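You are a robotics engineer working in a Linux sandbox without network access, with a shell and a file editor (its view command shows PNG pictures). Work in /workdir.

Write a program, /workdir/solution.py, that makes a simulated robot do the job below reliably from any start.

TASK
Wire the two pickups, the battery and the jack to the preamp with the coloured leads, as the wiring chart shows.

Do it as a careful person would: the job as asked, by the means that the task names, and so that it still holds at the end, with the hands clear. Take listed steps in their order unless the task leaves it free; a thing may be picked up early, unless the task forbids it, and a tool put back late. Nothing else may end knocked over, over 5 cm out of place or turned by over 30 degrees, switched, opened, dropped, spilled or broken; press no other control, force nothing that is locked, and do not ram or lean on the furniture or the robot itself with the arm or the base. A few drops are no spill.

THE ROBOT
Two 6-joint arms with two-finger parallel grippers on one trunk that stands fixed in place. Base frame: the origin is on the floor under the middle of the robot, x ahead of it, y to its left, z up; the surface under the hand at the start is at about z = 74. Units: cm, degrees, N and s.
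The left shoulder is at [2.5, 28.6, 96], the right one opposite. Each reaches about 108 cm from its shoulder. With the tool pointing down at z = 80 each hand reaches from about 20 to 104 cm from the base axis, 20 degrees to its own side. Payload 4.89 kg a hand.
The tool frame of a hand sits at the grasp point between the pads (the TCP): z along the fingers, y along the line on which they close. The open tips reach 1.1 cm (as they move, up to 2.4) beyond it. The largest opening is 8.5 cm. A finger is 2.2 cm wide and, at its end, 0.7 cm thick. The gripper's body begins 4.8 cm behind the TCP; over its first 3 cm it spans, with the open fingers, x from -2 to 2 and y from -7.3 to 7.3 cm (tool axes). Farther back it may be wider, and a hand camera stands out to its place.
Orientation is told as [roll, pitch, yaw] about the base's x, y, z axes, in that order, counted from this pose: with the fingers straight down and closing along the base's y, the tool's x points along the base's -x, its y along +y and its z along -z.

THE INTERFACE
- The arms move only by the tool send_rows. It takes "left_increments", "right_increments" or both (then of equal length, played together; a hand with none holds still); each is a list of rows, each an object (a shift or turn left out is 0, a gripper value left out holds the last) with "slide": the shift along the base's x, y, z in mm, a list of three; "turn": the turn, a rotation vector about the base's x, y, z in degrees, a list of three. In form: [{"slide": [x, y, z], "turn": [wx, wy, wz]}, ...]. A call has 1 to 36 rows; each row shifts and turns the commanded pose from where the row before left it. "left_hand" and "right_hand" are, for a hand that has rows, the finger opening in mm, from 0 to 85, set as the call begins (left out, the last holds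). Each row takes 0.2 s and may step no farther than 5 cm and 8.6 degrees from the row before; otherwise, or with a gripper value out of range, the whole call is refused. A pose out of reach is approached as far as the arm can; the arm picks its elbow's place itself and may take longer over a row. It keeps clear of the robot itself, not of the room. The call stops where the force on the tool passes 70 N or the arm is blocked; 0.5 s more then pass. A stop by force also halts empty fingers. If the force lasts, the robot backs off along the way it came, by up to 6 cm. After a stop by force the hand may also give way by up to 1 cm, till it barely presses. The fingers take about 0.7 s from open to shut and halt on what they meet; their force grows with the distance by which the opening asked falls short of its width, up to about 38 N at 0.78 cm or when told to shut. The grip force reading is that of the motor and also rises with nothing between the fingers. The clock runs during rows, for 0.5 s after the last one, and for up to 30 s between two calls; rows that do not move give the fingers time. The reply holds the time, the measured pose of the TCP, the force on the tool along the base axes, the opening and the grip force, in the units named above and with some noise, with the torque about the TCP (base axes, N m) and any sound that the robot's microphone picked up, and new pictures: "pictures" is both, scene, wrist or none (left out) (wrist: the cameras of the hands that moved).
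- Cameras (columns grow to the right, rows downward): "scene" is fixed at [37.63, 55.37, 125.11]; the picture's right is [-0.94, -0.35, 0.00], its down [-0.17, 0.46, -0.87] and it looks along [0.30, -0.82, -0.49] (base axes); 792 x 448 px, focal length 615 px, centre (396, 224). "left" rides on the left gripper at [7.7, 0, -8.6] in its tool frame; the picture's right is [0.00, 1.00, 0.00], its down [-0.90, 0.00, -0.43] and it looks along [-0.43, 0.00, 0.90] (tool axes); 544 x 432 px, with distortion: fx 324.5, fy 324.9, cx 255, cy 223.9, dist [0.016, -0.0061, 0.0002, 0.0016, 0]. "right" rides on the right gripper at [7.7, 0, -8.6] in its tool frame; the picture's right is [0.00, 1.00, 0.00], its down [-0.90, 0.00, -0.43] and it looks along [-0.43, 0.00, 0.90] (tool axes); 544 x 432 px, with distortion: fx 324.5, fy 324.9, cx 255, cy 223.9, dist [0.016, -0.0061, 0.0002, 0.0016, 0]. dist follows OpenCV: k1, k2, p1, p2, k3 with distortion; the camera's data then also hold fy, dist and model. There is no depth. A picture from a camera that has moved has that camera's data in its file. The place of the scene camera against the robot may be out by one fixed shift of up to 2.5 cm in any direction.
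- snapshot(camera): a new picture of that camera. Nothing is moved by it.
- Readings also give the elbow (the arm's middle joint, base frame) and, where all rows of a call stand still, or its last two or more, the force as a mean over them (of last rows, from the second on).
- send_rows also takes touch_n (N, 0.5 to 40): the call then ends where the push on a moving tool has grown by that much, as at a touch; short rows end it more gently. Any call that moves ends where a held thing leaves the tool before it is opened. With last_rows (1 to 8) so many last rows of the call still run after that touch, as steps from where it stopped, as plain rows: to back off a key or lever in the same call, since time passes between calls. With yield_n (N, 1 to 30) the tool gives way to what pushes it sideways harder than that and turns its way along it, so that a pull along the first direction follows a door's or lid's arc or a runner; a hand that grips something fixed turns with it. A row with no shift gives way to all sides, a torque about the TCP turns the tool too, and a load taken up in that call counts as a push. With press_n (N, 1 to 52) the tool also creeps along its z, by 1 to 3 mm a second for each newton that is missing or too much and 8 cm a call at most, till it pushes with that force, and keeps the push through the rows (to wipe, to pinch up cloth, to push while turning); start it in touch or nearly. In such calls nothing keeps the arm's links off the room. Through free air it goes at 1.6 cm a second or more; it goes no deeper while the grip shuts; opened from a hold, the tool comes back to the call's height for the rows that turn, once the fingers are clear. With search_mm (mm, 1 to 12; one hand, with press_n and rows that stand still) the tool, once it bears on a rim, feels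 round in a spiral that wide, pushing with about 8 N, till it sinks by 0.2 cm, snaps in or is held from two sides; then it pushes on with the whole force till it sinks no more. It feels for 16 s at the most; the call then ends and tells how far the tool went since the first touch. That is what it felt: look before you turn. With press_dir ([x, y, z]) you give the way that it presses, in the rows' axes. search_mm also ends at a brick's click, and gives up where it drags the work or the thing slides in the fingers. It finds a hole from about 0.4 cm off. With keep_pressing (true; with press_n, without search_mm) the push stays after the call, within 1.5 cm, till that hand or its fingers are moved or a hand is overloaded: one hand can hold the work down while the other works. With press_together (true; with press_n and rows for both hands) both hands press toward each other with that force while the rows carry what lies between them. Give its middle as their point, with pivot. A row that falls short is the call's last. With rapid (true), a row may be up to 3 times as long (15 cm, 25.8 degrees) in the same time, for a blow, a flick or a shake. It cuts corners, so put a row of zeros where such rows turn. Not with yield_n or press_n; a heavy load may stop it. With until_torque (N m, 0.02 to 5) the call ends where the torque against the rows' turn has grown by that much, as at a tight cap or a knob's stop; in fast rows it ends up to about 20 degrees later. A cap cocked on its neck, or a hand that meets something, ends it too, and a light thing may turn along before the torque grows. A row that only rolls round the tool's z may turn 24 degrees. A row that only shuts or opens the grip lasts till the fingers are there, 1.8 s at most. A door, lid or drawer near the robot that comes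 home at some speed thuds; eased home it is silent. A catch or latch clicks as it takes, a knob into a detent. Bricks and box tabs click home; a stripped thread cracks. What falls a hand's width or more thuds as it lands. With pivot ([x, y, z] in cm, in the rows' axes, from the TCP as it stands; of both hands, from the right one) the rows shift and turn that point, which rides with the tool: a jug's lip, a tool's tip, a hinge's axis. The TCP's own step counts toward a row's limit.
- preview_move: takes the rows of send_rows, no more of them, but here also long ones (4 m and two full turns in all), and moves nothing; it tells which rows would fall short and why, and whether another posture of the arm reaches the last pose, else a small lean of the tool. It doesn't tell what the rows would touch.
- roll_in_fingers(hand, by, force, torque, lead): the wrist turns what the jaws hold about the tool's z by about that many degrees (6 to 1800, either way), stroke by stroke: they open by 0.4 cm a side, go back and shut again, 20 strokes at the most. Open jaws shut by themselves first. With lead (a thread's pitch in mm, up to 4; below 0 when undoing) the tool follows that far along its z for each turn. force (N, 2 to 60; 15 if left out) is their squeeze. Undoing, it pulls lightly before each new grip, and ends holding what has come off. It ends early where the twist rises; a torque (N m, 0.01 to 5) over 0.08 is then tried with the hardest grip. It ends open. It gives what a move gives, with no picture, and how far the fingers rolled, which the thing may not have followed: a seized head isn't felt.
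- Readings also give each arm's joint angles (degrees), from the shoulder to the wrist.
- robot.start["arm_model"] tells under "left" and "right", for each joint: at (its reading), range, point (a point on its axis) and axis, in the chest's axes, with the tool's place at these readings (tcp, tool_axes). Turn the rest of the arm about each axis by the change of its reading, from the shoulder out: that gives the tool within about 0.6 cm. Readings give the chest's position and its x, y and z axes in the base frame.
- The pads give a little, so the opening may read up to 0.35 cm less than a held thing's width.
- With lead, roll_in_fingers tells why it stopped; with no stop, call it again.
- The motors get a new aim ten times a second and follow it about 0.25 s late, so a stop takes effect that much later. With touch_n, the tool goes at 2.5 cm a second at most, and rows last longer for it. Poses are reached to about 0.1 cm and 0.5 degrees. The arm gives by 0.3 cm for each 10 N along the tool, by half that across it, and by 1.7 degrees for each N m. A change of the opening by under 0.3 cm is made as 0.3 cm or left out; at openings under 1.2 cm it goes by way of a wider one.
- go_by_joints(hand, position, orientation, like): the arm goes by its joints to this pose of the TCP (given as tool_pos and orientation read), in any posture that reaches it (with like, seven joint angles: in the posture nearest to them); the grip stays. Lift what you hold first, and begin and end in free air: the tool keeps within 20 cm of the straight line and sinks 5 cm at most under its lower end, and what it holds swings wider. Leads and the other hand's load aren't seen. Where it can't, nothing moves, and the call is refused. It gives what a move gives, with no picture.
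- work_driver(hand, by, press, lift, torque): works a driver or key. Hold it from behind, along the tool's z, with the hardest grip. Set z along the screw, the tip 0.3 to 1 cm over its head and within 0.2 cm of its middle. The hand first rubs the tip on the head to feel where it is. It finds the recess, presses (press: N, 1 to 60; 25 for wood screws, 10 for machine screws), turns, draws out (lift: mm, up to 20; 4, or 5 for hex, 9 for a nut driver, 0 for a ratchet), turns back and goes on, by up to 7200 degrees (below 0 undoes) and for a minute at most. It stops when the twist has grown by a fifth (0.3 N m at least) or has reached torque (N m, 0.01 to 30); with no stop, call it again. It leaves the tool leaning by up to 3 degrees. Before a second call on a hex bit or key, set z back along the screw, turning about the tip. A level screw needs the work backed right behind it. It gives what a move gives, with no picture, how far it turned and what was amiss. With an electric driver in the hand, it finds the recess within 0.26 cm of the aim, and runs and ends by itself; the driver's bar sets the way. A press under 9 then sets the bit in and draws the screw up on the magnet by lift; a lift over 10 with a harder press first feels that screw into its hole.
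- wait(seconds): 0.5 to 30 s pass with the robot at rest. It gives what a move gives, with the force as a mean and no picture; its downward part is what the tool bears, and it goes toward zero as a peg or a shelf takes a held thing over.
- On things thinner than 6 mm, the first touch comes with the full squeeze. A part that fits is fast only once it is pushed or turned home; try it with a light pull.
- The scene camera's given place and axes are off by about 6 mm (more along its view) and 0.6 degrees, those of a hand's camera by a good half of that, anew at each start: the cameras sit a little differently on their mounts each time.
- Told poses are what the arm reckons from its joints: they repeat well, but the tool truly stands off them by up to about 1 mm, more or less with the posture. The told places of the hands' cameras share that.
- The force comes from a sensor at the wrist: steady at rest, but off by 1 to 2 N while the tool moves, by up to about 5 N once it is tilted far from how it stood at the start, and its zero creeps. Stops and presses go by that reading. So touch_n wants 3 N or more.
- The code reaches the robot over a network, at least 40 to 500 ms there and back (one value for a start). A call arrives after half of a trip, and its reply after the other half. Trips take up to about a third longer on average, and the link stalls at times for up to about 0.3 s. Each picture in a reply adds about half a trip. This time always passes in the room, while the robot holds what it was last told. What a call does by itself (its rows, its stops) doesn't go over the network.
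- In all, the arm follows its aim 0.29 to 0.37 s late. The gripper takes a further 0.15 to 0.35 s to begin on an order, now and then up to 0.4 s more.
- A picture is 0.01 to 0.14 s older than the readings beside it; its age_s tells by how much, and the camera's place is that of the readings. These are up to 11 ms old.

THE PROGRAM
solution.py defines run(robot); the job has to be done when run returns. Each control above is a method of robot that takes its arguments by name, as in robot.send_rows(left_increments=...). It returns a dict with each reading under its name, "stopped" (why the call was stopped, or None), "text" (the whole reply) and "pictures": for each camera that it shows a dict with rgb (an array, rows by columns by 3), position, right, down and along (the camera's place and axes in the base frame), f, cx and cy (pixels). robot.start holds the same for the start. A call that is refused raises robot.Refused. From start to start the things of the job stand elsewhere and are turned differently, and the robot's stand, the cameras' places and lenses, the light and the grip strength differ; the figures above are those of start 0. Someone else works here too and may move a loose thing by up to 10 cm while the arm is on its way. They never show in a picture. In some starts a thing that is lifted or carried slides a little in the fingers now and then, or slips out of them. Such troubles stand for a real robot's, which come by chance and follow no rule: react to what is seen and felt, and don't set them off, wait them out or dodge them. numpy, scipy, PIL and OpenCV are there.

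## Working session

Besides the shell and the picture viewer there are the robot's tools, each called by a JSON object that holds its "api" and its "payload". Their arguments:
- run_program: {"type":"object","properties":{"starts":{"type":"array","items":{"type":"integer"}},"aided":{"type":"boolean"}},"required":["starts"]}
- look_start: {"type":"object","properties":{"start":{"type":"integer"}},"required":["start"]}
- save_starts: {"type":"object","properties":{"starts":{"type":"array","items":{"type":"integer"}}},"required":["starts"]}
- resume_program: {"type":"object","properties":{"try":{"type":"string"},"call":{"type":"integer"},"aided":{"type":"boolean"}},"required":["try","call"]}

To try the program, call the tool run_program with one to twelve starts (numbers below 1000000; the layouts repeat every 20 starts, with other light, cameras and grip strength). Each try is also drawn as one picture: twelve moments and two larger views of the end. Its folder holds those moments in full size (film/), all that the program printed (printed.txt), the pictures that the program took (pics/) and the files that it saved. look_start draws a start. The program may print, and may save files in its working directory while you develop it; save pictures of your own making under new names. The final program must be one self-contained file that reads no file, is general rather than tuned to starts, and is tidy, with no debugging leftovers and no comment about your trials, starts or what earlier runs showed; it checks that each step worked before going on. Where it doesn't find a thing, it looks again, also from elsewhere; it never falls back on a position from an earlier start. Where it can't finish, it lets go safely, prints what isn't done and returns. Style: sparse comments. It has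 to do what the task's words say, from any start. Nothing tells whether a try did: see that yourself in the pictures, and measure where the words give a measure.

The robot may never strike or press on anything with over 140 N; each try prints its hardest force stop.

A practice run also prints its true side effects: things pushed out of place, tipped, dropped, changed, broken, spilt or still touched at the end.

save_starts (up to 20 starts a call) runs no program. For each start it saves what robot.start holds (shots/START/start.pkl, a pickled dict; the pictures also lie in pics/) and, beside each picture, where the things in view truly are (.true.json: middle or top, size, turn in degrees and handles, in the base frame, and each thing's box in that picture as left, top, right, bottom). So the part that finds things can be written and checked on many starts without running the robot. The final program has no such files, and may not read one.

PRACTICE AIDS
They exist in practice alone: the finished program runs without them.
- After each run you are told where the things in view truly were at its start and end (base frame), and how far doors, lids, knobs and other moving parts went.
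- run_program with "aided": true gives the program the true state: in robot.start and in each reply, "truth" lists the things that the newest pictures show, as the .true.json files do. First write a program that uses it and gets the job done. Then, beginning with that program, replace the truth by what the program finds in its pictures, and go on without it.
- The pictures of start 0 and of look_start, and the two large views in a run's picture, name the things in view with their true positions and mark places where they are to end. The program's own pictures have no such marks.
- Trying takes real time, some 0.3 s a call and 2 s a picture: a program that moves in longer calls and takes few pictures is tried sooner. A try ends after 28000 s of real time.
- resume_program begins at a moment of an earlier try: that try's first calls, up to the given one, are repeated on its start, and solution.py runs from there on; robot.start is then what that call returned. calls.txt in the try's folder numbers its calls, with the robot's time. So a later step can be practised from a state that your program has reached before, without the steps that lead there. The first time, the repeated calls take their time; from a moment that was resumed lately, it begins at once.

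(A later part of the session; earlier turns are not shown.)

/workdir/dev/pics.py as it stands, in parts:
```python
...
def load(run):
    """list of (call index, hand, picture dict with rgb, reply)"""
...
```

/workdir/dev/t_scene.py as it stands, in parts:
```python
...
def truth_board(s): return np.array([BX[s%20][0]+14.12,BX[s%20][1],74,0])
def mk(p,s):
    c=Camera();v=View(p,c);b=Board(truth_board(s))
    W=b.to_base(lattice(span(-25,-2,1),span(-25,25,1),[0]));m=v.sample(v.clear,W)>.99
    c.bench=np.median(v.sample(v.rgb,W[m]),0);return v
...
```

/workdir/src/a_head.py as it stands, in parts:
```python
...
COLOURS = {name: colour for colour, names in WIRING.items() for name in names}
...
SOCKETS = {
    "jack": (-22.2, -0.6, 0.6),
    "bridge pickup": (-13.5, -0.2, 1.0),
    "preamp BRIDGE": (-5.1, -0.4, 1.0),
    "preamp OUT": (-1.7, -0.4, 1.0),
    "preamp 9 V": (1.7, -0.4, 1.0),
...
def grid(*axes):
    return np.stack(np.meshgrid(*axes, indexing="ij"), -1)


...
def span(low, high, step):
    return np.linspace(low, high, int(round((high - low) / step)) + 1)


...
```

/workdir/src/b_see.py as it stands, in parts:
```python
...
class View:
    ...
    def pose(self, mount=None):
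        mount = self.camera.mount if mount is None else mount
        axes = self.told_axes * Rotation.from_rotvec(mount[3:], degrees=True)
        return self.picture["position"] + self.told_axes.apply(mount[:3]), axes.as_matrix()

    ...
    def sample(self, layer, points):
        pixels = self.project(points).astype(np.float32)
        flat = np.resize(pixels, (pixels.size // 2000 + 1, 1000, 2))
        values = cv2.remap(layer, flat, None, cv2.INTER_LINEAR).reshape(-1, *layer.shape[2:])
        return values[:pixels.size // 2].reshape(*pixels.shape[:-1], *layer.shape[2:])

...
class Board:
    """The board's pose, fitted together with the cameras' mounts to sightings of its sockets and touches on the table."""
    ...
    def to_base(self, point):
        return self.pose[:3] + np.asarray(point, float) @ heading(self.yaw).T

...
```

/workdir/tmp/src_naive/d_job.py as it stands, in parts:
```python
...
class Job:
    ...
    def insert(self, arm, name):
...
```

```bash
cd /workdir && cat src/e_job.py; cat dev/hook.py; cat build.sh
```

```text
TABLE = 74.0            # roughly; it is then measured
FINGER_REACH = 2.41     # from the TCP to the tips of nearly shut fingers
HANG = FINGER_REACH - BODY_RADIUS   # from the TCP down to a plug that was taken from the table
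GRIP_AT = -0.5          # along the plug
AJAR = 1.8              # opening with which the fingers come down and let go
CARRY = 9.5             # height of the TCP over the table while it carries
LOOP_DEPTH = 20.0       # how far in front of the sockets a connected lead can come to lie on a plug
MOST_STEPS = 60


@dataclass
class Grip:
    """A place to take hold of a loose end: its pose on the table, and how far it is behind the plug's middle."""
    pose: np.ndarray
    back: float

    @property
    def on_plug(self):
        return self.back < -BODY_BACK


@dataclass
class Hold:
    arm: Arm
    end: End
    grip: Grip
    level: bool


class Job:
    def __init__(self, robot):
        self.arms = [Arm(robot, "left"), Arm(robot, "right")]
        self.arm = None
        self.board = None
        self.seated, self.pressed = set(), set()
        self.failures = []
        self.moved = []

    # Poses

    def pose(self, x, y, z, yaw=0.0, tilt=0.0):
        return np.array([*self.board.to_base([x, y, z]), self.board.yaw + yaw, tilt])

    def over(self, arm, place, height):
        return arm.turned(np.array([*place[:2], self.board.table + height, place[3], 0]))

    def at_socket(self, name, depth):
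        """The hand's pose with the pin of its plug that deep in the socket."""
        return self.pose(GRIP_AT - PIN_TIP + depth, SOCKETS[name][0], SOCKET_HEIGHT + HANG)

    def depth(self, arm):
        return self.board.to_board(arm.position)[0] + PIN_TIP - GRIP_AT

    def reaches(self, arm, place):
        return min(arm.margin(self.over(arm, place, height)) for height in (FINGER_REACH, CARRY)) > 0.3

    def arms_for(self, name):
        """The arms that can push a plug into the socket, the one at work first."""
        arms = [arm for arm in self.arms if arm.margin(self.at_socket(name, 2.5) + [0, 0, 3, 0, 0]) > 0]
        return sorted(arms, key=lambda arm: arm is not self.arm) or [max(self.arms, key=lambda arm: arm.margin(self.at_socket(name, 0)))]

    def park(self, arm):
        rise = max(TABLE + 14 - arm.pose[2], 0)
        arm.move(arm.shifted([0, 0, rise]), np.array([38, 54 * arm.side, TABLE + 30, 0, 0]), opening=8.5)

    def use(self, arm):
        if self.arm is not arm:
            self.park(self.arms[arm is self.arms[0]])
            self.arm = arm
        return arm

    # Looking

    def survey(self):
        """Finds the board, and fits the mounts of both hands' cameras to its sockets."""
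        for arm in self.arms[::-1]:
            self.use(arm)
            for x, y in ((62, 6 * arm.side), (54, 0), (68, 16 * arm.side), (62, -12 * arm.side)):
                view = arm.look(np.array([x, y, TABLE + 30, 0, 10]), opening=8.5)
                arm.camera.bench = np.median(view.rgb[60:200, 130:400], (0, 1))
                if self.board is None:
                    pose, score = find_board(View(view.picture, arm.camera), TABLE)
                    note("board", pose, score)
                    self.board = Board(pose) if score > 0.55 else None
                if self.board is not None:
                    break
            else:
                return False
            bench = self.board.to_base(lattice(span(-14, -2, 0.5), span(-20, 20, 0.5), [0]))
            arm.camera.bench = np.median(view.sample(view.rgb, bench[view.sample(view.clear, bench) > 0.99]), 0)
            y, sighted = 4 * arm.side, False
            for pose in ((-9, y, 13, 0, 30), (-3.5, y, 7.5, 35, 12), (-3.5, y, 7.5, -35, 12), (-3, y, 7, 0, 28), (-5, y, 6.5, 0, 0)):
                count = self.board.sight(arm.look(arm.nearest(self.pose(*pose))), 1.0 if sighted else 1.6)
                sighted |= count > 0
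                note("calib", arm.name, count, self.board.pose, arm.camera.mount)
        return len(self.board.sightings) > 1

    def look_over(self, poses):
        arm = self.arm
        poses = sorted((arm.nearest(self.pose(*pose)) for pose in poses), key=lambda pose: distance(pose, arm.pose))
        return [arm.look(pose, opening=8.5) for pose in poses]

    def look_at_socket(self, name):
        """How far the socket's plug stands out from home, or None if it has none."""
        arm = self.use(self.arms_for(name)[0])
        view = arm.look(arm.nearest(self.pose(-2.5, SOCKETS[name][0], 10.5)), opening=8.5)
        seat = self.board.seat(name)
        gap = -body_shifts(view, COLOURS[name], seat)[0]
        shows = body_shows(view, COLOURS[name], ahead(seat, -max(gap, 0)))
        note("socket", name, shows, gap)
        return gap if shows else None

    def check_sockets(self, names):
        """Looks closely at the sockets and presses home what stands out. Tells whether all was as thought."""
        before = set(self.seated)
        for name in names:
            gap = self.look_at_socket(name)
            if gap is not None and gap > (0.45 if name in self.pressed else 0.25):
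                self.seated.discard(name)
                self.press_home(name, gap)
                return False
            self.seated.discard(name) if gap is None else self.seated.add(name)
        return self.seated == before

    def holds_true(self, hold):
        """Whether the plug sits in the fingers as it should, with no other cord."""
        arm, colour = hold.arm, hold.end.colour
        if not (hold.grip.on_plug and hold.level and abs(arm.width - 2 * BODY_RADIUS) < 0.15):
            return False
        view = arm.view()
        pose = ahead(np.append(arm.position - HANG * UP, arm.pose[3]), -GRIP_AT)
        back, front = body_shifts(view, colour, pose)
        foreign = body_cover(view, view.foreign(colour), pose)
        note("in hand", back, front, foreign)
        return abs(back + front) < 0.7 and abs(front - back) < 0.22 and foreign < 0.1

    # Taking up and putting down

    def failed(self, colour, place):
        return sum(other == colour and distance(place, spot) < 1.2 for other, spot in self.failures)

    def beside_board(self, place):
        return self.board.to_board(placed(lattice([-1.2, 1.2], [-3.4, 3.4], [0]), place))[:, 0].max() > -0.3

    def grips(self, scene, end):
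        """Places to take the end by, with their costs, the best first."""
        options = [(0.0, 0.6, Grip(ahead(end.plug, GRIP_AT), -GRIP_AT))] if end.seen else []
        options += [(1 + 0.05 * k, 3.0, Grip(end.cord[k], k * CORD_STEP - BOOT_END)) for k in range(3, 28, 2)]
        costs = [(cost + weight * crowding(scene.views, end.colour, grip.pose) + 0.9 * self.failed(end.colour, grip.pose), grip)
                 for cost, weight, grip in options
                 if not self.beside_board(grip.pose) and any(self.reaches(arm, grip.pose) for arm in self.arms)]
        return sorted(costs, key=lambda item: item[0])

    def refind(self, view, colour, grip, reach):
        if grip.on_plug:
            plug = ahead(grip.pose, grip.back)
            plugs = find_plugs(view, colour, plug[:3] + lattice(span(-reach, reach, 0.3), span(-reach, reach, 0.3), [0]))
            if not plugs:
                return None
            _, plug = max(plugs, key=lambda item: item[0] - 0.15 * distance(item[1], plug) - abs(wrap(item[1][3] - plug[3])) / 500)
            return Grip(ahead(plug, GRIP_AT), grip.back)
        poses = np.array([[*point, grip.pose[3] + turn] for turn in span(-30, 30, 10)
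                          for point in placed(lattice([0], span(-reach, reach, 0.1), [0]), grip.pose)])
        start = poses[(cord_score(view, colour, poses) - 0.1 * distance(poses, grip.pose)).argmax()]
        pose, score = climb(lambda p: cord_score(view, colour, p), start, (0.04, 0.04, 0, 2.5), 2)
        return Grip(pose, grip.back) if score > 0.45 else None

    def look_closer(self, arm, colour, grip):
        """The grip as seen from straight above and from the hand's place over it, and how crowded it is."""
        top = arm.look(arm.nearest(self.over(arm, ahead(grip.pose, 5.5), 11)), opening=8.5)
        first = self.refind(top, colour, grip, 2.1)
        if first is None or not self.reaches(arm, first.pose):
            return None, 1.0
        near = arm.look(self.over(arm, first.pose, 8), opening=5)
        second = self.refind(near, colour, first, 1.5)
        if second is None:
            return None, 1.0
        # What is raised off the table shows too far ahead in the slanting view.
        grip = second if distance(first.pose, second.pose) < 0.3 else first
        crowded = max(crowding([top, near], colour, grip.pose), self.beside_board(grip.pose))
        note("closer", colour, grip.back, grip.pose - self.board.pose, distance(first.pose, second.pose), crowded)
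        return grip, crowded

    def take(self, scene, end, arms):
        """Takes the end by its plug or, where that is hemmed in, by its cord, and lifts it."""
        for _, rough in self.grips(scene, end)[:3]:
            arm = self.use(next(arm for arm in arms + self.arms if self.reaches(arm, rough.pose)))
            grip, crowded = self.look_closer(arm, end.colour, rough)
            if grip is not None and crowded < 0.4 + 0.35 * self.failed(end.colour, rough.pose) * (not grip.on_plug):
                hold = self.grasp(arm, end, grip)
                if hold is None:
                    self.failures.append((end.colour, grip.pose))
                return hold
            self.failures += [(end.colour, rough.pose)] * (1 if grip is None or not grip.on_plug else 2)
            if grip is None:
                break
        return None

    def lower(self, arm, place):
        """Down till the fingers touch; tells how high over the table that is."""
        arm.move(self.over(arm, place, FINGER_REACH + 0.7), touch_n=4) and \
            arm.move(self.over(arm, place, FINGER_REACH - 0.6), speed=0.8, touch_n=4)
        return arm.position[2] - FINGER_REACH - self.board.table

    def grasp(self, arm, end, grip):
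        arm.move(self.over(arm, grip.pose, 7.5), opening=AJAR if grip.on_plug else 1.4, rest=3)
        height = self.lower(arm, grip.pose)
        note("lowered", height, arm.force)
        if height < 0.7:
            self.board.touches.append(self.board.table + height)
            self.board.fit()
            arm.grip(0)
            note("gripped", arm.width, arm.force)
            low, high = (0.8, 1.15) if grip.on_plug else (0.08, 0.55)
            if low < arm.width < high:
                if arm.move(self.over(arm, grip.pose, CARRY), touch_n=6, picture=grip.on_plug) and arm.width > low:
                    return Hold(arm, end, grip, height < 0.25)
                self.lower(arm, grip.pose)
        self.let_go(arm)
        return None

    def let_go(self, arm):
        arm.grip(AJAR)
        top = arm.shifted([0, 0, max(self.board.table + CARRY + 1 - arm.pose[2], 0)])
        if not arm.move(top, touch_n=6):
            arm.grip(4)
            arm.move(top, touch_n=12)

    def carry(self, hold, *poses, picture=False):
        """Tells whether the end got there. If it snags, it is brought back and let go."""
        arm = hold.arm
        arrived = arm.move(*poses, touch_n=7, picture=picture)
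        lost = arm.width < (0.6 if hold.grip.on_plug else 0.08)
        if arrived and not lost:
            return True
        note("carry ended", lost, arm.width, arm.force)
        if not lost:
            self.failures.append((hold.end.colour, hold.grip.pose))
            arm.move(arm.shifted([0, 0, self.board.table + CARRY - arm.pose[2]]), self.over(arm, hold.grip.pose, CARRY), touch_n=10)
            self.lower(arm, arm.pose)
        self.let_go(arm)
        return False

    def resting_place(self, scene, hold, nearest, takers):
        """The best pose on bare bench for the held end's plug, no nearer to the sockets than told."""
        end, board = hold.end, self.board
        places = board.to_base(lattice(span(-32, -nearest, 0.75), span(-28, 36, 1.0), [0]))
        outward = places - end.middle[:3]
        yaws = np.clip(wrap(np.degrees(np.arctan2(outward[:, 1], outward[:, 0])) - board.yaw), -110, 110) + board.yaw
        poses = np.vstack([np.column_stack([places, yaws + turn]) for turn in (0, -20, 20)])
        along = np.r_[span(BOOT_END - 1, PIN_TIP - 0.5, 0.5), -hold.grip.back, BOOT_END - 5]
        free, inside = scene.room(end, placed(lattice(along, [0], [0]), poses))
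        sockets = np.mean([board.socket(name) for name in scene.open[end.colour]], 0)
        costs = (-np.minimum(free[:, :-1].min(-1), 3.5) + 1.5 * np.maximum(4.5 - inside[:, :-1].min(-1), 0)
                 + 0.5 * np.maximum(2 - inside[:, -1], 0)
                 + 0.08 * np.abs(distance(poses, end.middle) - 16)
                 + 0.04 * distance(poses, sockets) + 0.01 * distance(poses, end.plug)
                 + 0.5 * np.maximum(distance(poses, scene.other_plug(end)) - 31, 0)
                 + np.repeat([0, 0.15, 0.15], len(places)))
        for pose in poses[np.argsort(costs)]:
            if self.reaches(hold.arm, ahead(pose, -hold.grip.back)) and any(self.reaches(arm, ahead(pose, 3)) for arm in takers):
                return pose
        return end.plug

    def set_aside(self, scene, hold, nearest, takers):
        arm = hold.arm
        pose = self.resting_place(scene, hold, nearest, takers)
        note("aside", hold.end.colour, pose - self.board.pose)
        place = ahead(pose, -hold.grip.back)
        if self.carry(hold, self.over(arm, place, CARRY)):
            self.lower(arm, place)
            self.let_go(arm)
        self.moved.append(hold.end.colour)

    # Plugging in

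    def push(self, arm, force):
        arm.move(arm.shifted(heading(self.board.yaw) @ [2.5, 0, 0]), speed=0.8, touch_n=force)
        note("pushed", force, self.depth(arm), arm.force)
        return arm.clicked

    def unload(self, arm):
        arm.move(np.r_[arm.position, arm.pose[3:]], rest=2)

    def insert(self, hold, name):
        """Tells whether the hand is rid of the plug; if not, it is back at carrying height."""
        arm = hold.arm
        before = self.at_socket(name, -1.2)
        above = self.over(arm, before, CARRY)
        if not self.carry(hold, above, before, picture=True):
            return True
        if self.holds_true(hold):
            found = self.board.find_socket(arm.view(), name, 0.4)
            shift = np.zeros(5) if found is None else np.r_[0.7 * (found - self.board.socket(name)), 0, 0]
            arm.move(self.at_socket(name, -0.5) + shift, speed=3, rest=1)
            arm.move(self.at_socket(name, 0.8) + shift, speed=1, touch_n=6)
            entered = self.depth(arm) > 0.55
            note("entered", name, shift[:3], self.depth(arm), arm.force)
            if entered:
                clicked = arm.clicked or self.push(arm, 22) or self.push(arm, 32)
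            else:
                arm.move(rest=10, press_n=28, search_mm=4, press_dir=heading(self.board.yaw)[:, 0].tolist())
                clicked = arm.clicked
                note("searched", self.depth(arm))
            self.unload(arm)
            clicked |= arm.clicked
            if clicked or entered:
                self.let_go(arm)
                if clicked:
                    self.seated.add(name)
                return True
            arm.move(before, touch_n=12)
        self.failures.append((hold.end.colour, hold.grip.pose))
        arm.move(arm.shifted([0, 0, above[2] - arm.pose[2]]), touch_n=7)
        return False

    def press_home(self, name, gap):
        """Pushes a plug that stands out of its socket on its shoulder, so that it can't slide in the fingers."""
        arm = self.arm
        pose = self.pose(BODY_BACK - BODY_FRONT - gap - 1.3, SOCKETS[name][0], SOCKET_HEIGHT + HANG)
        arm.move(self.over(arm, pose, CARRY), opening=AJAR, rest=3)
        if arm.move(pose, touch_n=4):
            arm.grip(0)
            note("regripped", arm.width)
            if arm.width > 0.4:
                self.push(arm, 22) or self.push(arm, 36)
                self.unload(arm)
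                self.pressed.add(name)
        self.let_go(arm)

    # Choosing what to do

    def in_the_way(self, scene, colour):
        """The other leads' loose ends on the half of the bench where this lead comes to lie."""
        side = np.sign(sum(SOCKETS[name][0] for name in WIRING[colour]))
        ends = [end for other, ends in scene.ends.items() if other != colour for end in ends]
        places = [self.board.to_board(end.plug[:3]) for end in ends]
        return [end for end, (x, y, _) in zip(ends, places) if x > -LOOP_DEPTH and -2 < side * y < 28 and self.grips(scene, end)]

    def depth_in_pile(self, scene, colour):
        return min(scene.buried(colour), 0.5) - 0.3 * (self.moved[-1:] == [colour])

    def socket_for(self, scene, end):
        """The socket that leaves the lead untwisted."""
        right_to_left = sorted(scene.open[end.colour], key=lambda name: SOCKETS[name][0])
        turn = end.cord[-1, 3] - end.cord[0, 3] + wrap(end.plug[3]) - wrap(scene.other_plug(end)[3])
        return right_to_left[-1 if turn > 0 else 0]

    def connect(self, scene, colour):
        def cost(end):
            name, other = self.socket_for(scene, end), scene.other_plug(end)
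            grips = self.grips(scene, end)
            strand = np.linspace(ahead(self.board.seat(name), -6), end.middle, 20)
            return (2 * (grips[0][0] if grips else 99)
                    + 1.2 * (not any(self.reaches(arm, end.plug) for arm in self.arms_for(name)))
                    + 0.2 * max(5 - distance(strand, other).min(), 0)
                    + 0.04 * max(distance(self.board.seat(name), other) - 30, 0))

        end = min(scene.ends[colour], key=cost)
        name = self.socket_for(scene, end)
        arms = self.arms_for(name)
        note("connect", colour, name)
        hold = self.take(scene, end, arms)
        if hold is not None and not (hold.arm in arms and self.holds_true(hold) and self.insert(hold, name)):
            self.set_aside(scene, hold, 9, arms)

    def step(self):
        """Does the next thing, and tells whether the job is done."""
        views = self.look_over([(-21, 14, 34), (-21, -13, 34)])
        filled = {name for name, colour in COLOURS.items() if any(body_shows(view, colour, self.board.seat(name)) for view in views)}
        if not self.check_sockets(sorted(filled ^ self.seated)):
            return False
        if len(self.seated) == len(SOCKETS):
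            return self.check_sockets(sorted(SOCKETS, key=lambda name: -self.arm.side * SOCKETS[name][0]))
        scene = Scene(self.board, views, self.seated)
        if any(sum(end.seen for end in scene.ends[colour]) < len(scene.open[colour]) for colour in scene.ends):
            scene = Scene(self.board, views + self.look_over([(-24, 0, 24), (-9, 12, 22), (-9, -12, 22)]), self.seated)
        note_scene(self, scene)
        colours = [colour for colour, ends in scene.ends.items() if ends]
        if not colours:
            return False
        ways = {colour: self.in_the_way(scene, colour) for colour in colours}
        colour = min(colours, key=lambda colour: 10 * len(scene.open[colour]) + len(ways[colour]) +
                     self.depth_in_pile(scene, colour) + 0.005 * lead_span(colour))
        if not ways[colour]:
            self.connect(scene, colour)
            return False
        end = min(ways[colour], key=lambda end: self.grips(scene, end)[0][0] + 2 * self.depth_in_pile(scene, end.colour) -
                  0.005 * lead_span(end.colour))
        hold = self.take(scene, end, [self.arm])
        if hold is not None:
            self.set_aside(scene, hold, LOOP_DEPTH + 2, self.arms)
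        return False

    def run(self):
        done = self.survey() and any(self.step() for _ in range(MOST_STEPS))
        self.park(self.arm)
        if done:
            print("All four leads are connected.")
        else:
            print("Not done: no plug is home in", ", ".join(name for name in SOCKETS if name not in self.seated))


def run(robot):
    Job(robot).run()


import pickle as _pickle, traceback as _tb
_state = {"robot": None}
def note(*items):
    r = _state["robot"]
    def f(x):
        if isinstance(x, np.ndarray): return str(np.round(x.astype(float), 2).tolist()).replace(", ", ",")
        if isinstance(x, (float, np.floating)): return f"{x:.2f}"
        return str(x).replace(", ", ",")
    with open("notes.txt", "a") as out: print(f"[{len(r.log)} {r.clock:.0f}s]", *map(f, items), file=out)
def note_scene(job, scene):
    r = _state["robot"]; b = job.board
    note("SCENE", *[f"{c[0].upper()}" + "".join("(%.0f,%.0f,%.0f%s)" % (*(e.plug - b.pose)[:2], wrap(e.plug[3]), "" if e.seen else "?") for e in es) + ("b%.1f" % scene.buried(c) if es else "") for c, es in scene.ends.items()])
    _state.setdefault("scenes", []).append(dict(call=len(r.log), board=b.pose, cams={a.name: (a.camera.mount, a.camera.bench) for a in job.arms}, seated=set(job.seated), ends={c: [(e.plug, e.cord, e.seen) for e in es] for c, es in scene.ends.items()}))
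class _Spy:
    def __init__(s, robot):
        s.robot, s.log, s.clock, s.pics = robot, [], 0, 0
        s.start, s.Refused = robot.start, robot.Refused
    def __getattr__(s, name):
        def call(**k):
            r = getattr(s.robot, name)(**k)
            c = dict(r); c["pictures"] = {n: {a: b for a, b in p.items() if a != "rgb"} for n, p in (r.get("pictures") or {}).items()}
            s.pics += len(c["pictures"])
            s.log.append((name, k, c)); s.clock = r.get("clock", s.clock)
            odd = [l for l in r["text"].split("\n") if l.startswith("heard") or "out of reach" in l]
            if r.get("stopped") and "changed by as much" not in r["stopped"]: odd.append(r["stopped"][:150])
            if odd: note("   *", *odd)
            return r
        return call
_run = run
def run(robot):
    spy = _state["robot"] = _Spy(robot)
    try: _run(spy)
    except Exception: print(_tb.format_exc())
    finally:
        _pickle.dump(spy.log, open("log.pkl", "wb")); _pickle.dump(_state.get("scenes"), open("scenes.pkl", "wb"))
        print(len(spy.log), "calls", spy.pics, "pictures", len(_state.get("scenes", [])), "scenes")
#!/bin/bash
cd /workdir; cat src/[a-z]_*.py dev/hook.py > solution.py; python3 -m py_compile solution.py && wc -l solution.py
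```

```bash
cd /workdir && ls; ls dev; ls -d runs/* | tail; ls shots/0 shots/0/pics; cat dev/scenes.py dev/t_scene.py dev/pics.py dev/mont.py; nproc; free -g
```

```text
__pycache__
build.sh
dev
pics
runs
shots
solution.py
src
start0
tmp
ba0.py
ba1.py
base.py
col.py
geo.py
held.py
hook.py
mont.py
pics.py
r1.py
scenes.py
t_board.py
t_hand.py
t_scene.py
t_see.py
t_trace.py
runs/007_start6
runs/007_start7
runs/007_start8
runs/007_start9
runs/010_start10
runs/010_start3
runs/010_start4
runs/010_start9
runs/011_start0
runs/011_start4
shots/0:
pics
start.pkl

shots/0/pics:
000_left.json
000_left.png
000_left.true.json
000_right.json
000_right.png
000_right.true.json
000_scene.json
000_scene.png
000_scene.true.json
"""dev/scenes.py RUN [first last]: rectified overviews with the found ends"""
import sys; sys.path.insert(0,'/workdir/dev')
from pics import *
exec(open('solution.py').read().split('import pickle as _pickle')[0])
run=sys.argv[1];S=pickle.load(open(run+'/scenes.pkl','rb'));P=load(run)
a,b=(int(sys.argv[2]),int(sys.argv[3])) if len(sys.argv)>2 else (0,20)
ims=[]
for k,s in list(enumerate(S))[a:b]:
    B=Board(s['board']);vs=[]
    for i,h,p,r in [q for q in P if q[0]<=s['call'] and q[3].get(q[1]+'_tool_pos',[0,0,0])[2]>103][-2:]:
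        c=Camera();c.mount,c.bench=s['cams'][h];vs.append(View(rgb(p),c))
    vs.sort(key=lambda v:-v.pose()[0][1]);sc=6
    G=B.to_base(grid(span(-37,4,1/sc)[::-1],span(-34,42,1/sc)[::-1],[.25])[:,:,0])
    L,R=[v.sample(v.rgb,G) for v in vs];m=(vs[0].sample(vs[0].clear,G)>.99)&((G[...,1]>B.pose[1])|(vs[1].sample(vs[1].clear,G)<.99))
    im=np.where(m[...,None],L,R).clip(0,255).astype(np.uint8)[...,::-1].copy()
    for c,es in s['ends'].items():
        for plug,cord,seen in es:
            q=B.to_board(plug[:3]);cv2.circle(im,(int((42-q[1])*sc),int((4-q[0])*sc)),13,(255,255,255) if seen else (255,0,255),1)
    cv2.putText(im,f"{k}: call {s['call']}",(4,im.shape[0]-5),0,.5,(255,0,255));ims.append(im)
while len(ims)%4: ims.append(ims[0]*0)
cv2.imwrite('tmp/m.png',np.vstack([np.hstack(ims[k:k+4]) for k in range(0,len(ims),4)]))
import sys; sys.path.insert(0,'/workdir/dev')
import pickle, time, json
src=open('solution.py').read().split('import pickle as _pickle')[0]
exec(src)
def note(*a): print('   ',*[np.round(x,1) if isinstance(x,(np.ndarray,float)) else x for x in a])
BX={0:(62.4,-10),1:(57.4,0),2:(62.4,10),3:(67.4,5),4:(67.4,5),5:(67.4,-5),6:(62.4,0),7:(62.4,10),8:(67.4,0),9:(57.4,5),10:(72.4,0),11:(62.4,-5),12:(67.4,-10),13:(67.4,5),14:(67.4,-5),15:(62.4,-5),16:(57.4,5),17:(62.4,-5),18:(62.4,10),19:(62.4,0)}
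def truth_board(s): return np.array([BX[s%20][0]+14.12,BX[s%20][1],74,0])
def mk(p,s):
    c=Camera();v=View(p,c);b=Board(truth_board(s))
    W=b.to_base(lattice(span(-25,-2,1),span(-25,25,1),[0]));m=v.sample(v.clear,W)>.99
    c.bench=np.median(v.sample(v.rgb,W[m]),0);return v
if __name__=='__main__':
  for s in map(int,sys.argv[1:]):
    st=pickle.load(open(f'shots/{s}/start.pkl','rb'))
    class Rb: start=st
    J=Job(Rb);J.board=Board(truth_board(s));J.arm=J.arms[0];t0=time.time()
    sc=Scene(J.board,[mk(st['pictures'][h],s) for h in ('left','right')],set());b=J.board
    print(s,*[f"{c[0].upper()}" + "".join("(%.0f,%.0f,%.0f%s)" % (*(e.plug - b.pose)[:2], wrap(e.plug[3]), "" if e.seen else "?") for e in es) + ("b%.1f" % sc.buried(c) if es else "") for c, es in sc.ends.items()], '%.1fs'%(time.time()-t0))
    for c,es in sc.ends.items():
        for e in es[:1]:
            g=J.grips(sc,e); arm=J.arms[int(e.plug[1]<0)]
            print('    ',c,J.socket_for(sc,e),[(round(float(k),1),x.back) for k,x in g[:2]],(J.resting_place(sc,Hold(arm,e,g[0][1],True),22,J.arms)-b.pose).round(0),'%.1fs'%(time.time()-t0))
import pickle, glob, json, re, numpy as np, cv2
def load(run):
    """list of (call index, hand, picture dict with rgb, reply)"""
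    L=pickle.load(open(run+'/log.pkl','rb'))
    files={}
    for f in sorted(glob.glob(run+'/pics/*.png')):
        m=re.search(r'(\d+)_(\w+)\.png',f)
        if int(m[1])>0: files.setdefault(m[2],[]).append(f)
    out=[];n={}
    for i,(name,k,r) in enumerate(L):
        for h,p in r['pictures'].items():
            j=n.get(h,0);n[h]=j+1
            out.append((i+1,h,dict(p,file=files[h][j]),r))
    return out
def rgb(p):
    p['rgb']=cv2.imread(p['file'])[...,::-1].copy();return p
import sys, cv2, numpy as np
out,cols,scale=sys.argv[1],int(sys.argv[2]),float(sys.argv[3])
ims=[]
for f in sys.argv[4:]:
    i=cv2.imread(f); i=cv2.resize(i,None,fx=scale,fy=scale,interpolation=cv2.INTER_CUBIC if scale>1 else cv2.INTER_AREA)
    cv2.putText(i,f.split('/')[-1][:-4],(4,14),0,0.5,(255,0,255),1); ims.append(i)
H=max(i.shape[0] for i in ims);W=max(i.shape[1] for i in ims)
ims=[np.pad(i,((0,H-i.shape[0]),(0,W-i.shape[1]),(0,0))) for i in ims]
while len(ims)%cols: ims.append(np.zeros_like(ims[0]))
cv2.imwrite(out,np.vstack([np.hstack(ims[k:k+cols]) for k in range(0,len(ims),cols)]))
2
               total        used        free      shared  buff/cache   available
Mem:               3           0           3           0           0           3
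Swap:              0           0           0
```

View /workdir/start0/pics/000_scene.png

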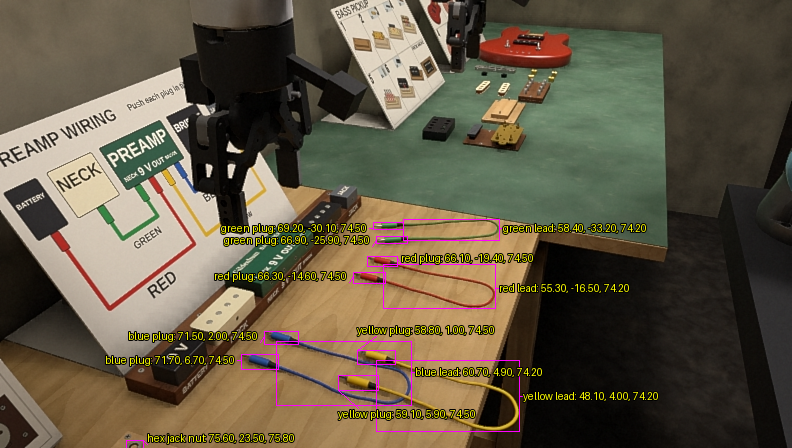

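```bash
cd /workdir && python3 dev/scenes.py runs/011_start0 0 16 && cp tmp/m.png tmp/m0.png && python3 dev/scenes.py runs/011_start4 0 16 && cp tmp/m.png tmp/m4.png; cat runs/011_start0/notes.txt | cut -c1-170 | head -130
```

```text
[2 7s] board [76.12,-9.75,74.0,-0.25] 0.81
[3 10s] calib right 6 [76.07,-9.86,73.95,-0.01] [0.0,0.02,-0.01,-0.01,-0.09,-0.12]
[4 12s] calib right 4 [76.49,-9.84,73.99,0.06] [0.05,0.24,0.29,-0.13,-0.13,-0.16]
[5 16s] calib right 5 [76.54,-9.94,73.94,-0.05] [-0.05,0.14,0.35,-0.35,-0.16,-0.13]
[6 19s] calib right 4 [76.53,-9.93,73.9,0.04] [-0.06,0.12,0.37,-0.31,-0.1,-0.21]
[7 21s] calib right 2 [76.53,-9.93,73.93,0.03] [-0.06,0.14,0.34,-0.33,-0.11,-0.2]
[10 32s] calib left 7 [76.53,-9.93,73.95,0.09] [0.11,-0.29,0.24,0.11,-0.02,0.13]
[11 35s] calib left 4 [76.52,-9.94,73.98,0.16] [0.06,-0.09,0.21,0.51,0.07,0.1]
[12 39s] calib left 5 [76.51,-9.97,73.99,0.19] [0.04,-0.16,0.19,0.34,0.05,0.03]
[13 41s] calib left 2 [76.52,-9.97,73.98,0.18] [0.05,-0.16,0.2,0.35,0.04,0.04]
[14 44s] calib left 2 [76.51,-9.97,74.0,0.19] [0.05,-0.16,0.19,0.34,0.04,0.03]
[16 50s] SCENE R(-10,-4,-2)(-10,-9,-4)b0.0 G(-10,-16,29)(-7,-20,29)b0.0 B(-5,12,0)(-5,17,-1)b0.4 Y(-18,11,-4)(-17,16,-4)b0.0
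[18 58s] closer yellow 0.50 [-17.85,15.84,0.5,-3.94] 0.09 1.00
[20 62s] closer yellow 7.75 [-25.13,16.41,0.25,-5.19] 0.02 0.00
[23 69s] lowered -0.01 [-0.2,0.0,1.8]
[24 72s] gripped 0.24 [-0.22,0.27,1.15]
[25 76s] aside yellow [-22.01,1.93,0.0,-44.32]
[32 99s] SCENE R(-10,-4,-2)(-10,-9,-4)b0.0 G(-10,-16,28)(-7,-20,28)b0.0 B(-5,12,-1)(-5,17,-1)b0.0 Y(-21,3,-28)(-18,10,-22)b0.0
[34 106s] closer yellow 0.50 [-18.62,9.8,0.5,-21.44] 0.08 0.19
[37 114s] lowered -0.01 [0.2,0.4,1.7]
[38 116s] gripped 1.00 [0.15,0.36,1.25]
[39 120s] aside yellow [-23.57,8.92,0.0,-29.09]
[46 141s] SCENE R(-10,-9,-4)(-10,-4,-2)b0.0 G(-10,-16,29)(-7,-20,29)b0.0 B(-5,17,0)(-5,12,-1)b0.0 Y(-21,4,-10)(-24,9,-29)b0.0
[48 149s] closer blue 0.50 [-5.54,11.99,0.5,-5.19] 0.04 0.00
[51 156s] lowered -0.01 [0.1,0.4,1.5]
[52 158s] gripped 1.00 [-0.2,0.36,1.3]
[53 163s] aside blue [-22.1,29.93,0.0,85.53]
[60 192s] SCENE R(-10,-4,-2)(-11,-9,-4)b0.0 G(-10,-16,29)(-7,-20,28)b0.0 B(-22,30,98)(-8,17,-6)b0.0 Y(-22,4,-10)(-24,9,-29)b0.0
[62 200s] closer blue 0.50 [-8.43,16.68,0.5,-6.44] 0.04 0.00
[65 208s] lowered -0.03 [-0.6,0.6,1.6]
[66 210s] gripped 1.00 [-0.66,0.57,1.16]
[67 214s] aside blue [-26.72,30.91,0.0,94.44]
[74 243s] SCENE R(-10,-9,-2)(-10,-4,-2)b0.0 G(-10,-16,29)(-7,-20,28)b0.0 B(-27,31,99)(-24,30,60)b0.0 Y(-21,4,-9)(-24,9,-29)b0.0
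[74 243s] connect green preamp NECK
[77 256s] closer green 0.50 [-7.66,-20.39,0.5,27.31] 0.03 0.35
[80 263s] lowered 0.03 [0.2,-0.4,1.2]
[81 265s] gripped 1.00 [0.11,-0.6,1.16]
[82 269s] in hand 0.03 0.03 0.00
[83 282s] in hand 0.00 0.06 0.00
[85 287s] entered preamp NECK [0.0,-0.0,0.02] 0.76 [-1.2,-0.5,1.4]
[86 290s]    * heard: snap
[86 290s] pushed 22 1.40 [-2.1,-0.9,1.2]
[91 302s] SCENE R(-10,-4,-2)(-10,-9,-2)b0.6 G(-7,-13,-29)b0.0 B(-27,31,99)(-24,30,60)b0.0 Y(-21,4,-9)(-24,9,-29)b0.0
[91 302s] connect green neck pickup
[93 310s] closer green 0.50 [-6.89,-13.02,0.5,-28.94] 0.04 0.36
[96 316s] lowered 0.02 [0.1,-0.9,1.3]
[97 319s] gripped 1.00 [0.03,-0.76,0.97]
[98 323s] in hand -0.06 -0.06 0.00
[99 337s] in hand -0.06 -0.06 0.00
[101 341s] entered neck pickup [-0.0,0.01,0.03] 0.69 [-3.7,-1.7,1.8]
[102 344s]    * heard: snap
[102 344s] pushed 22 1.51 [-2.3,-1.5,1.0]
[107 357s] SCENE R(-10,-9,-4)(-10,-4,-2)b0.0 B(-27,31,99)(-24,30,60)b0.0 Y(-21,4,-9)(-24,9,-29)b0.0
[107 357s] connect red preamp 9 V
[109 364s] closer red 0.50 [-10.85,-9.3,0.5,-3.94] 0.04 0.35
[112 371s] lowered 0.02 [0.2,-0.3,1.5]
[113 373s] gripped 1.00 [-0.13,-0.47,1.31]
[114 377s] in hand -0.09 -0.09 0.00
[115 386s] in hand -0.09 -0.06 0.00
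[117 390s] entered preamp 9 V [-0.0,0.01,0.01] 0.74 [-3.6,-0.8,3.3]
[118 393s]    * heard: snap
[118 393s] pushed 22 1.54 [-1.3,-0.1,0.2]
[123 406s] SCENE R(-7,-5,-61)b0.0 B(-27,31,99)(-24,30,61)b0.0 Y(-21,4,-9)(-24,9,-30)b0.0
[123 406s] connect red battery
[125 412s] closer red 0.50 [-6.94,-4.05,0.5,-61.44] 0.04 0.35
[128 419s] lowered 0.01 [0.0,-0.5,1.3]
[129 421s] gripped 1.00 [-0.19,-0.52,1.12]
[130 425s] in hand -0.06 -0.09 0.00
[131 439s] in hand 0.06 0.18 0.00
[133 443s] entered battery [-0.0,0.01,0.06] 0.22 [-0.7,-0.9,0.0]
[134 447s]    * heard: snap stopped in row 10 (right hand): it sank and bears again,or is held from two sides; the commanded pose is now the measured one
[134 447s] searched 1.56
[139 460s] SCENE B(-27,31,100)(-24,30,60)b0.0 Y(-21,4,-9)(-24,9,-29)b0.0
[139 460s] connect blue preamp BRIDGE
[141 467s] closer blue 0.50 [-26.44,30.51,0.5,99.81] 0.04 0.00
[144 474s] lowered 0.01 [-0.1,-0.9,1.4]
[145 476s] gripped 0.95 [-0.05,-0.82,1.04]
[146 481s] in hand 0.00 -0.06 0.00
[147 501s] in hand 0.00 0.00 0.00
[149 505s] entered preamp BRIDGE [-0.0,0.01,-0.01] 0.18 [-0.6,-0.9,1.0]
[150 508s]    * stopped in row 10 (right hand): it sank and bears again,or is held from two sides; the commanded pose is now the measured one
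[150 508s] searched 0.91
[153 513s] aside blue [-14.21,4.95,0.0,-29.44]
[154 514s] carry ended False 1.00 [-3.6,-1.9,-1.2]
[161 531s] socket preamp BRIDGE True 0.90
[164 538s] regripped 0.71
[165 541s]    * heard: snap
[165 541s] pushed 22 -0.92 [-1.5,-1.5,0.2]
[171 557s] socket preamp BRIDGE True 0.06
[173 563s] SCENE B(-18,10,112)b0.0 Y(-22,5,6)(-23,9,-5)b0.0
[173 563s] connect blue bridge pickup
[175 571s] closer blue 0.50 [-18.2,9.97,0.5,111.06] 0.00 1.00
[177 574s] closer blue 4.75 [-16.5,5.94,0.25,113.56] 0.04 0.00
[180 582s] lowered 0.02 [-0.2,-0.8,1.2]
[181 584s] gripped 0.27 [-0.21,-0.72,0.68]
[182 588s] aside blue [-8.93,-21.03,0.0,-64.58]
[189 616s] SCENE B(-9,-21,-65)b0.0 Y(-22,5,5)(-23,9,-4)b0.0
[189 616s] connect blue bridge pickup
[191 623s] closer blue 0.50 [-9.24,-20.7,0.5,-62.69] 0.07 0.00
[194 630s] lowered 0.01 [0.1,-0.3,1.4]
[195 632s] gripped 1.00 [-0.11,-0.54,0.9]
[196 636s] in hand -0.12 -0.06 0.00
[197 643s] in hand -0.06 0.00 0.00
[199 646s] entered bridge pickup [0.0,-0.01,-0.01] 0.18 [0.4,-1.6,1.8]
[200 651s]    * heard: snap stopped in row 10 (right hand): it sank and bears again,or is held from two sides; the commanded pose is now the measured one
[200 651s] searched 1.49
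[205 664s] SCENE Y(-22,5,8)(-23,9,-6)b0.0
[205 664s] connect yellow preamp OUT
[207 669s] closer yellow 0.50 [-22.33,4.8,0.5,8.56] 0.10 0.31
[210 676s] lowered 0.03 [0.3,-0.1,1.4]
[211 678s] gripped 1.00 [0.15,-0.53,1.34]
[212 682s] in hand -0.03 -0.06 0.00
[213 693s] in hand -0.09 -0.09 0.00
[215 697s] entered preamp OUT [-0.0,0.02,-0.0] 0.53 [0.3,-0.8,0.1]
[216 701s]    * stopped in row 10 (right hand): it sank and bears again,or is held from two sides; the commanded pose is now the measured one
[216 701s] searched 1.29
[219 707s] aside yellow [-22.35,-1.07,0.0,-7.14]
[226 734s] SCENE Y(-21,11,29)(-22,-1,-4)b0.0
[226 734s] connect yellow jack
[228 739s] closer yellow 0.50 [-22.8,-1.1,0.5,-2.69] 0.08 0.25
[231 746s] lowered 0.00 [-0.2,-0.6,1.4]
[232 748s] gripped 0.95 [-0.1,-0.55,1.14]
[233 752s] in hand -0.15 -0.12 0.00
[234 767s] in hand -0.18 -0.15 0.00
[236 771s] entered jack [0.0,-0.01,-0.04] 0.56 [0.3,-0.3,-0.1]
[237 774s] pushed 22 1.14 [-0.9,-0.1,0.9]
[238 777s]    * heard: snap
[238 777s] pushed 32 1.59 [-2.6,-0.2,0.7]
[243 790s] SCENE Y(-19,4,96)b0.0
[243 790s] connect yellow preamp OUT
```

View /workdir/tmp/m0.png

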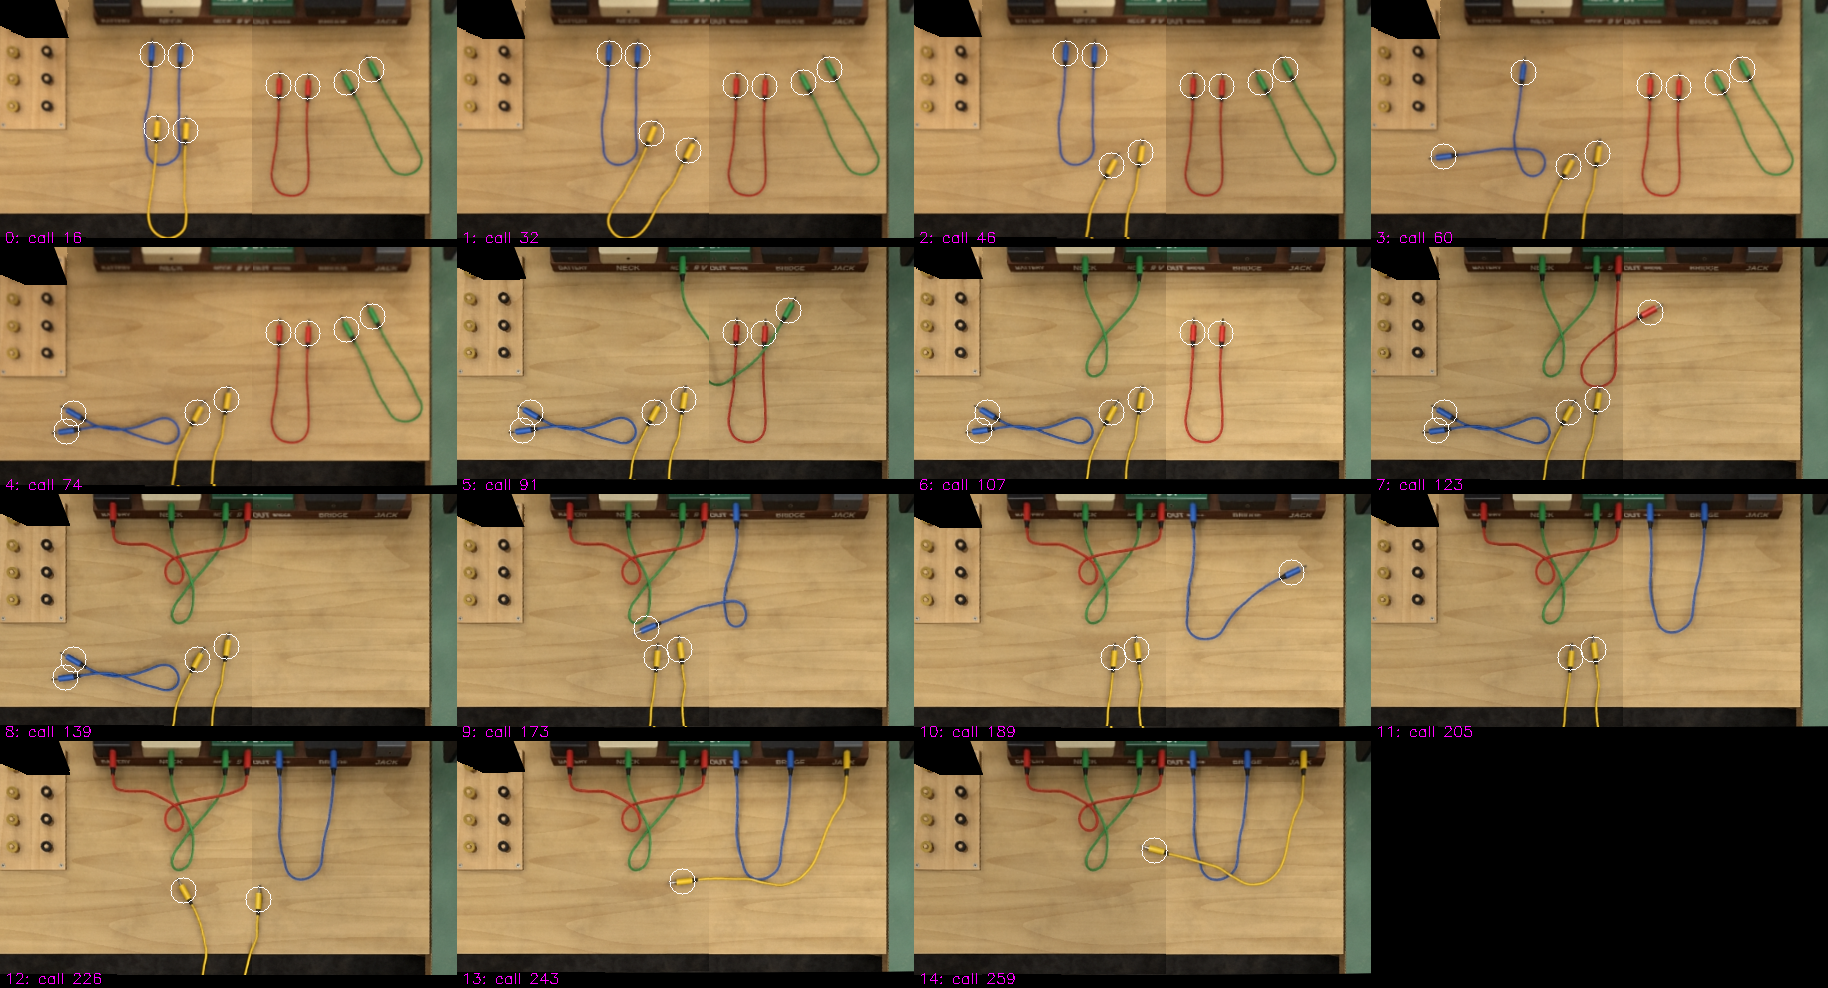

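View /workdir/tmp/m4.png

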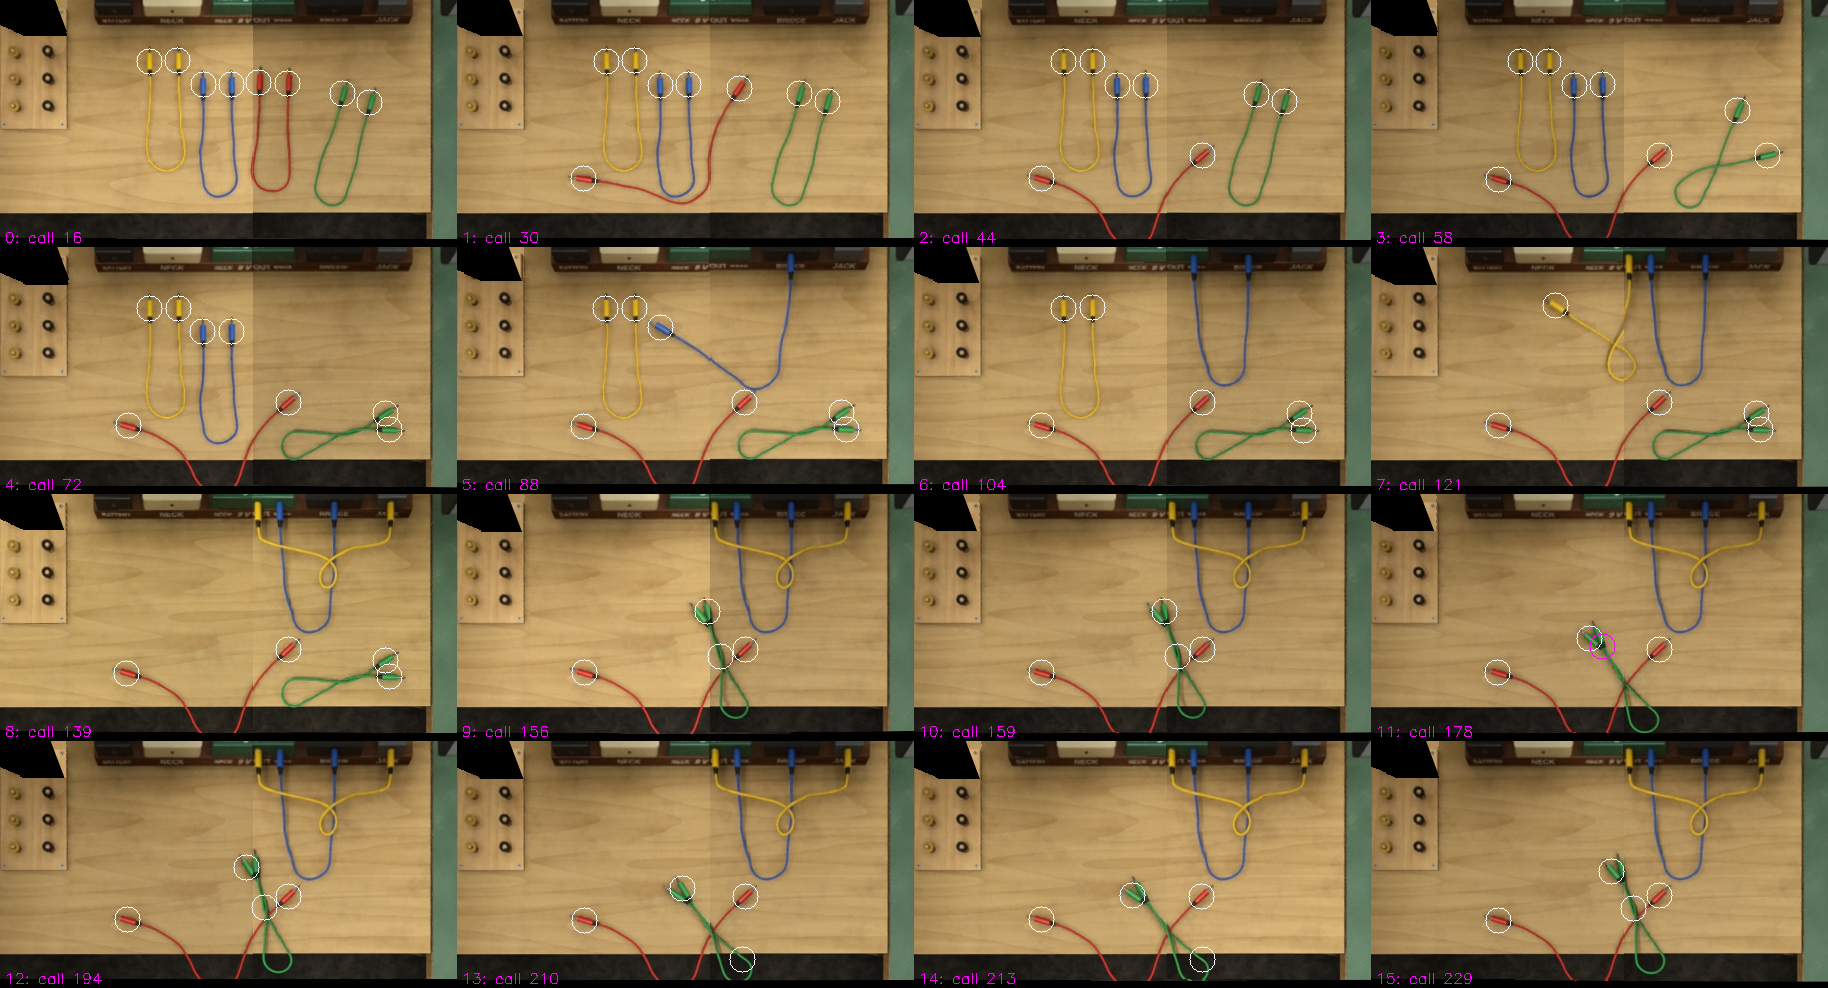

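```bash
cd /workdir && cat > dev/layouts.py <<'EOF'
import sys; sys.path.insert(0,'/workdir/dev')
exec(open('dev/t_scene.py').read().split("if __name__")[0])
ims=[]
for s in range(20):
    st=pickle.load(open(f'shots/{s}/start.pkl','rb'));B=Board(truth_board(s));sc=5
    vs=[mk(st['pictures'][h],s) for h in ('left','right')]
    G=B.to_base(grid(span(-37,4,1/sc)[::-1],span(-34,42,1/sc)[::-1],[.25])[:,:,0])
    L,R=[v.sample(v.rgb,G) for v in vs];mid=(vs[0].pose()[0][1]+vs[1].pose()[0][1])/2
    m=(vs[0].sample(vs[0].clear,G)>.99)&((G[...,1]>mid)|(vs[1].sample(vs[1].clear,G)<.99))
    im=np.where(m[...,None],L,R).clip(0,255).astype(np.uint8)[...,::-1].copy()
    for n,(y,_,_) in SOCKETS.items(): cv2.circle(im,(int((42-y)*sc),4*sc),3,dict(red=(0,0,255),green=(0,255,0),blue=(255,80,0),yellow=(0,255,255))[COLOURS[n]],-1)
    cv2.putText(im,f"{s}",(4,im.shape[0]-5),0,.6,(255,0,255),2);ims.append(im)
cv2.imwrite('tmp/m.png',np.vstack([np.hstack(ims[k:k+5]) for k in range(0,len(ims),5)]))
EOF
python3 dev/layouts.py
```

```text
(no output)
```

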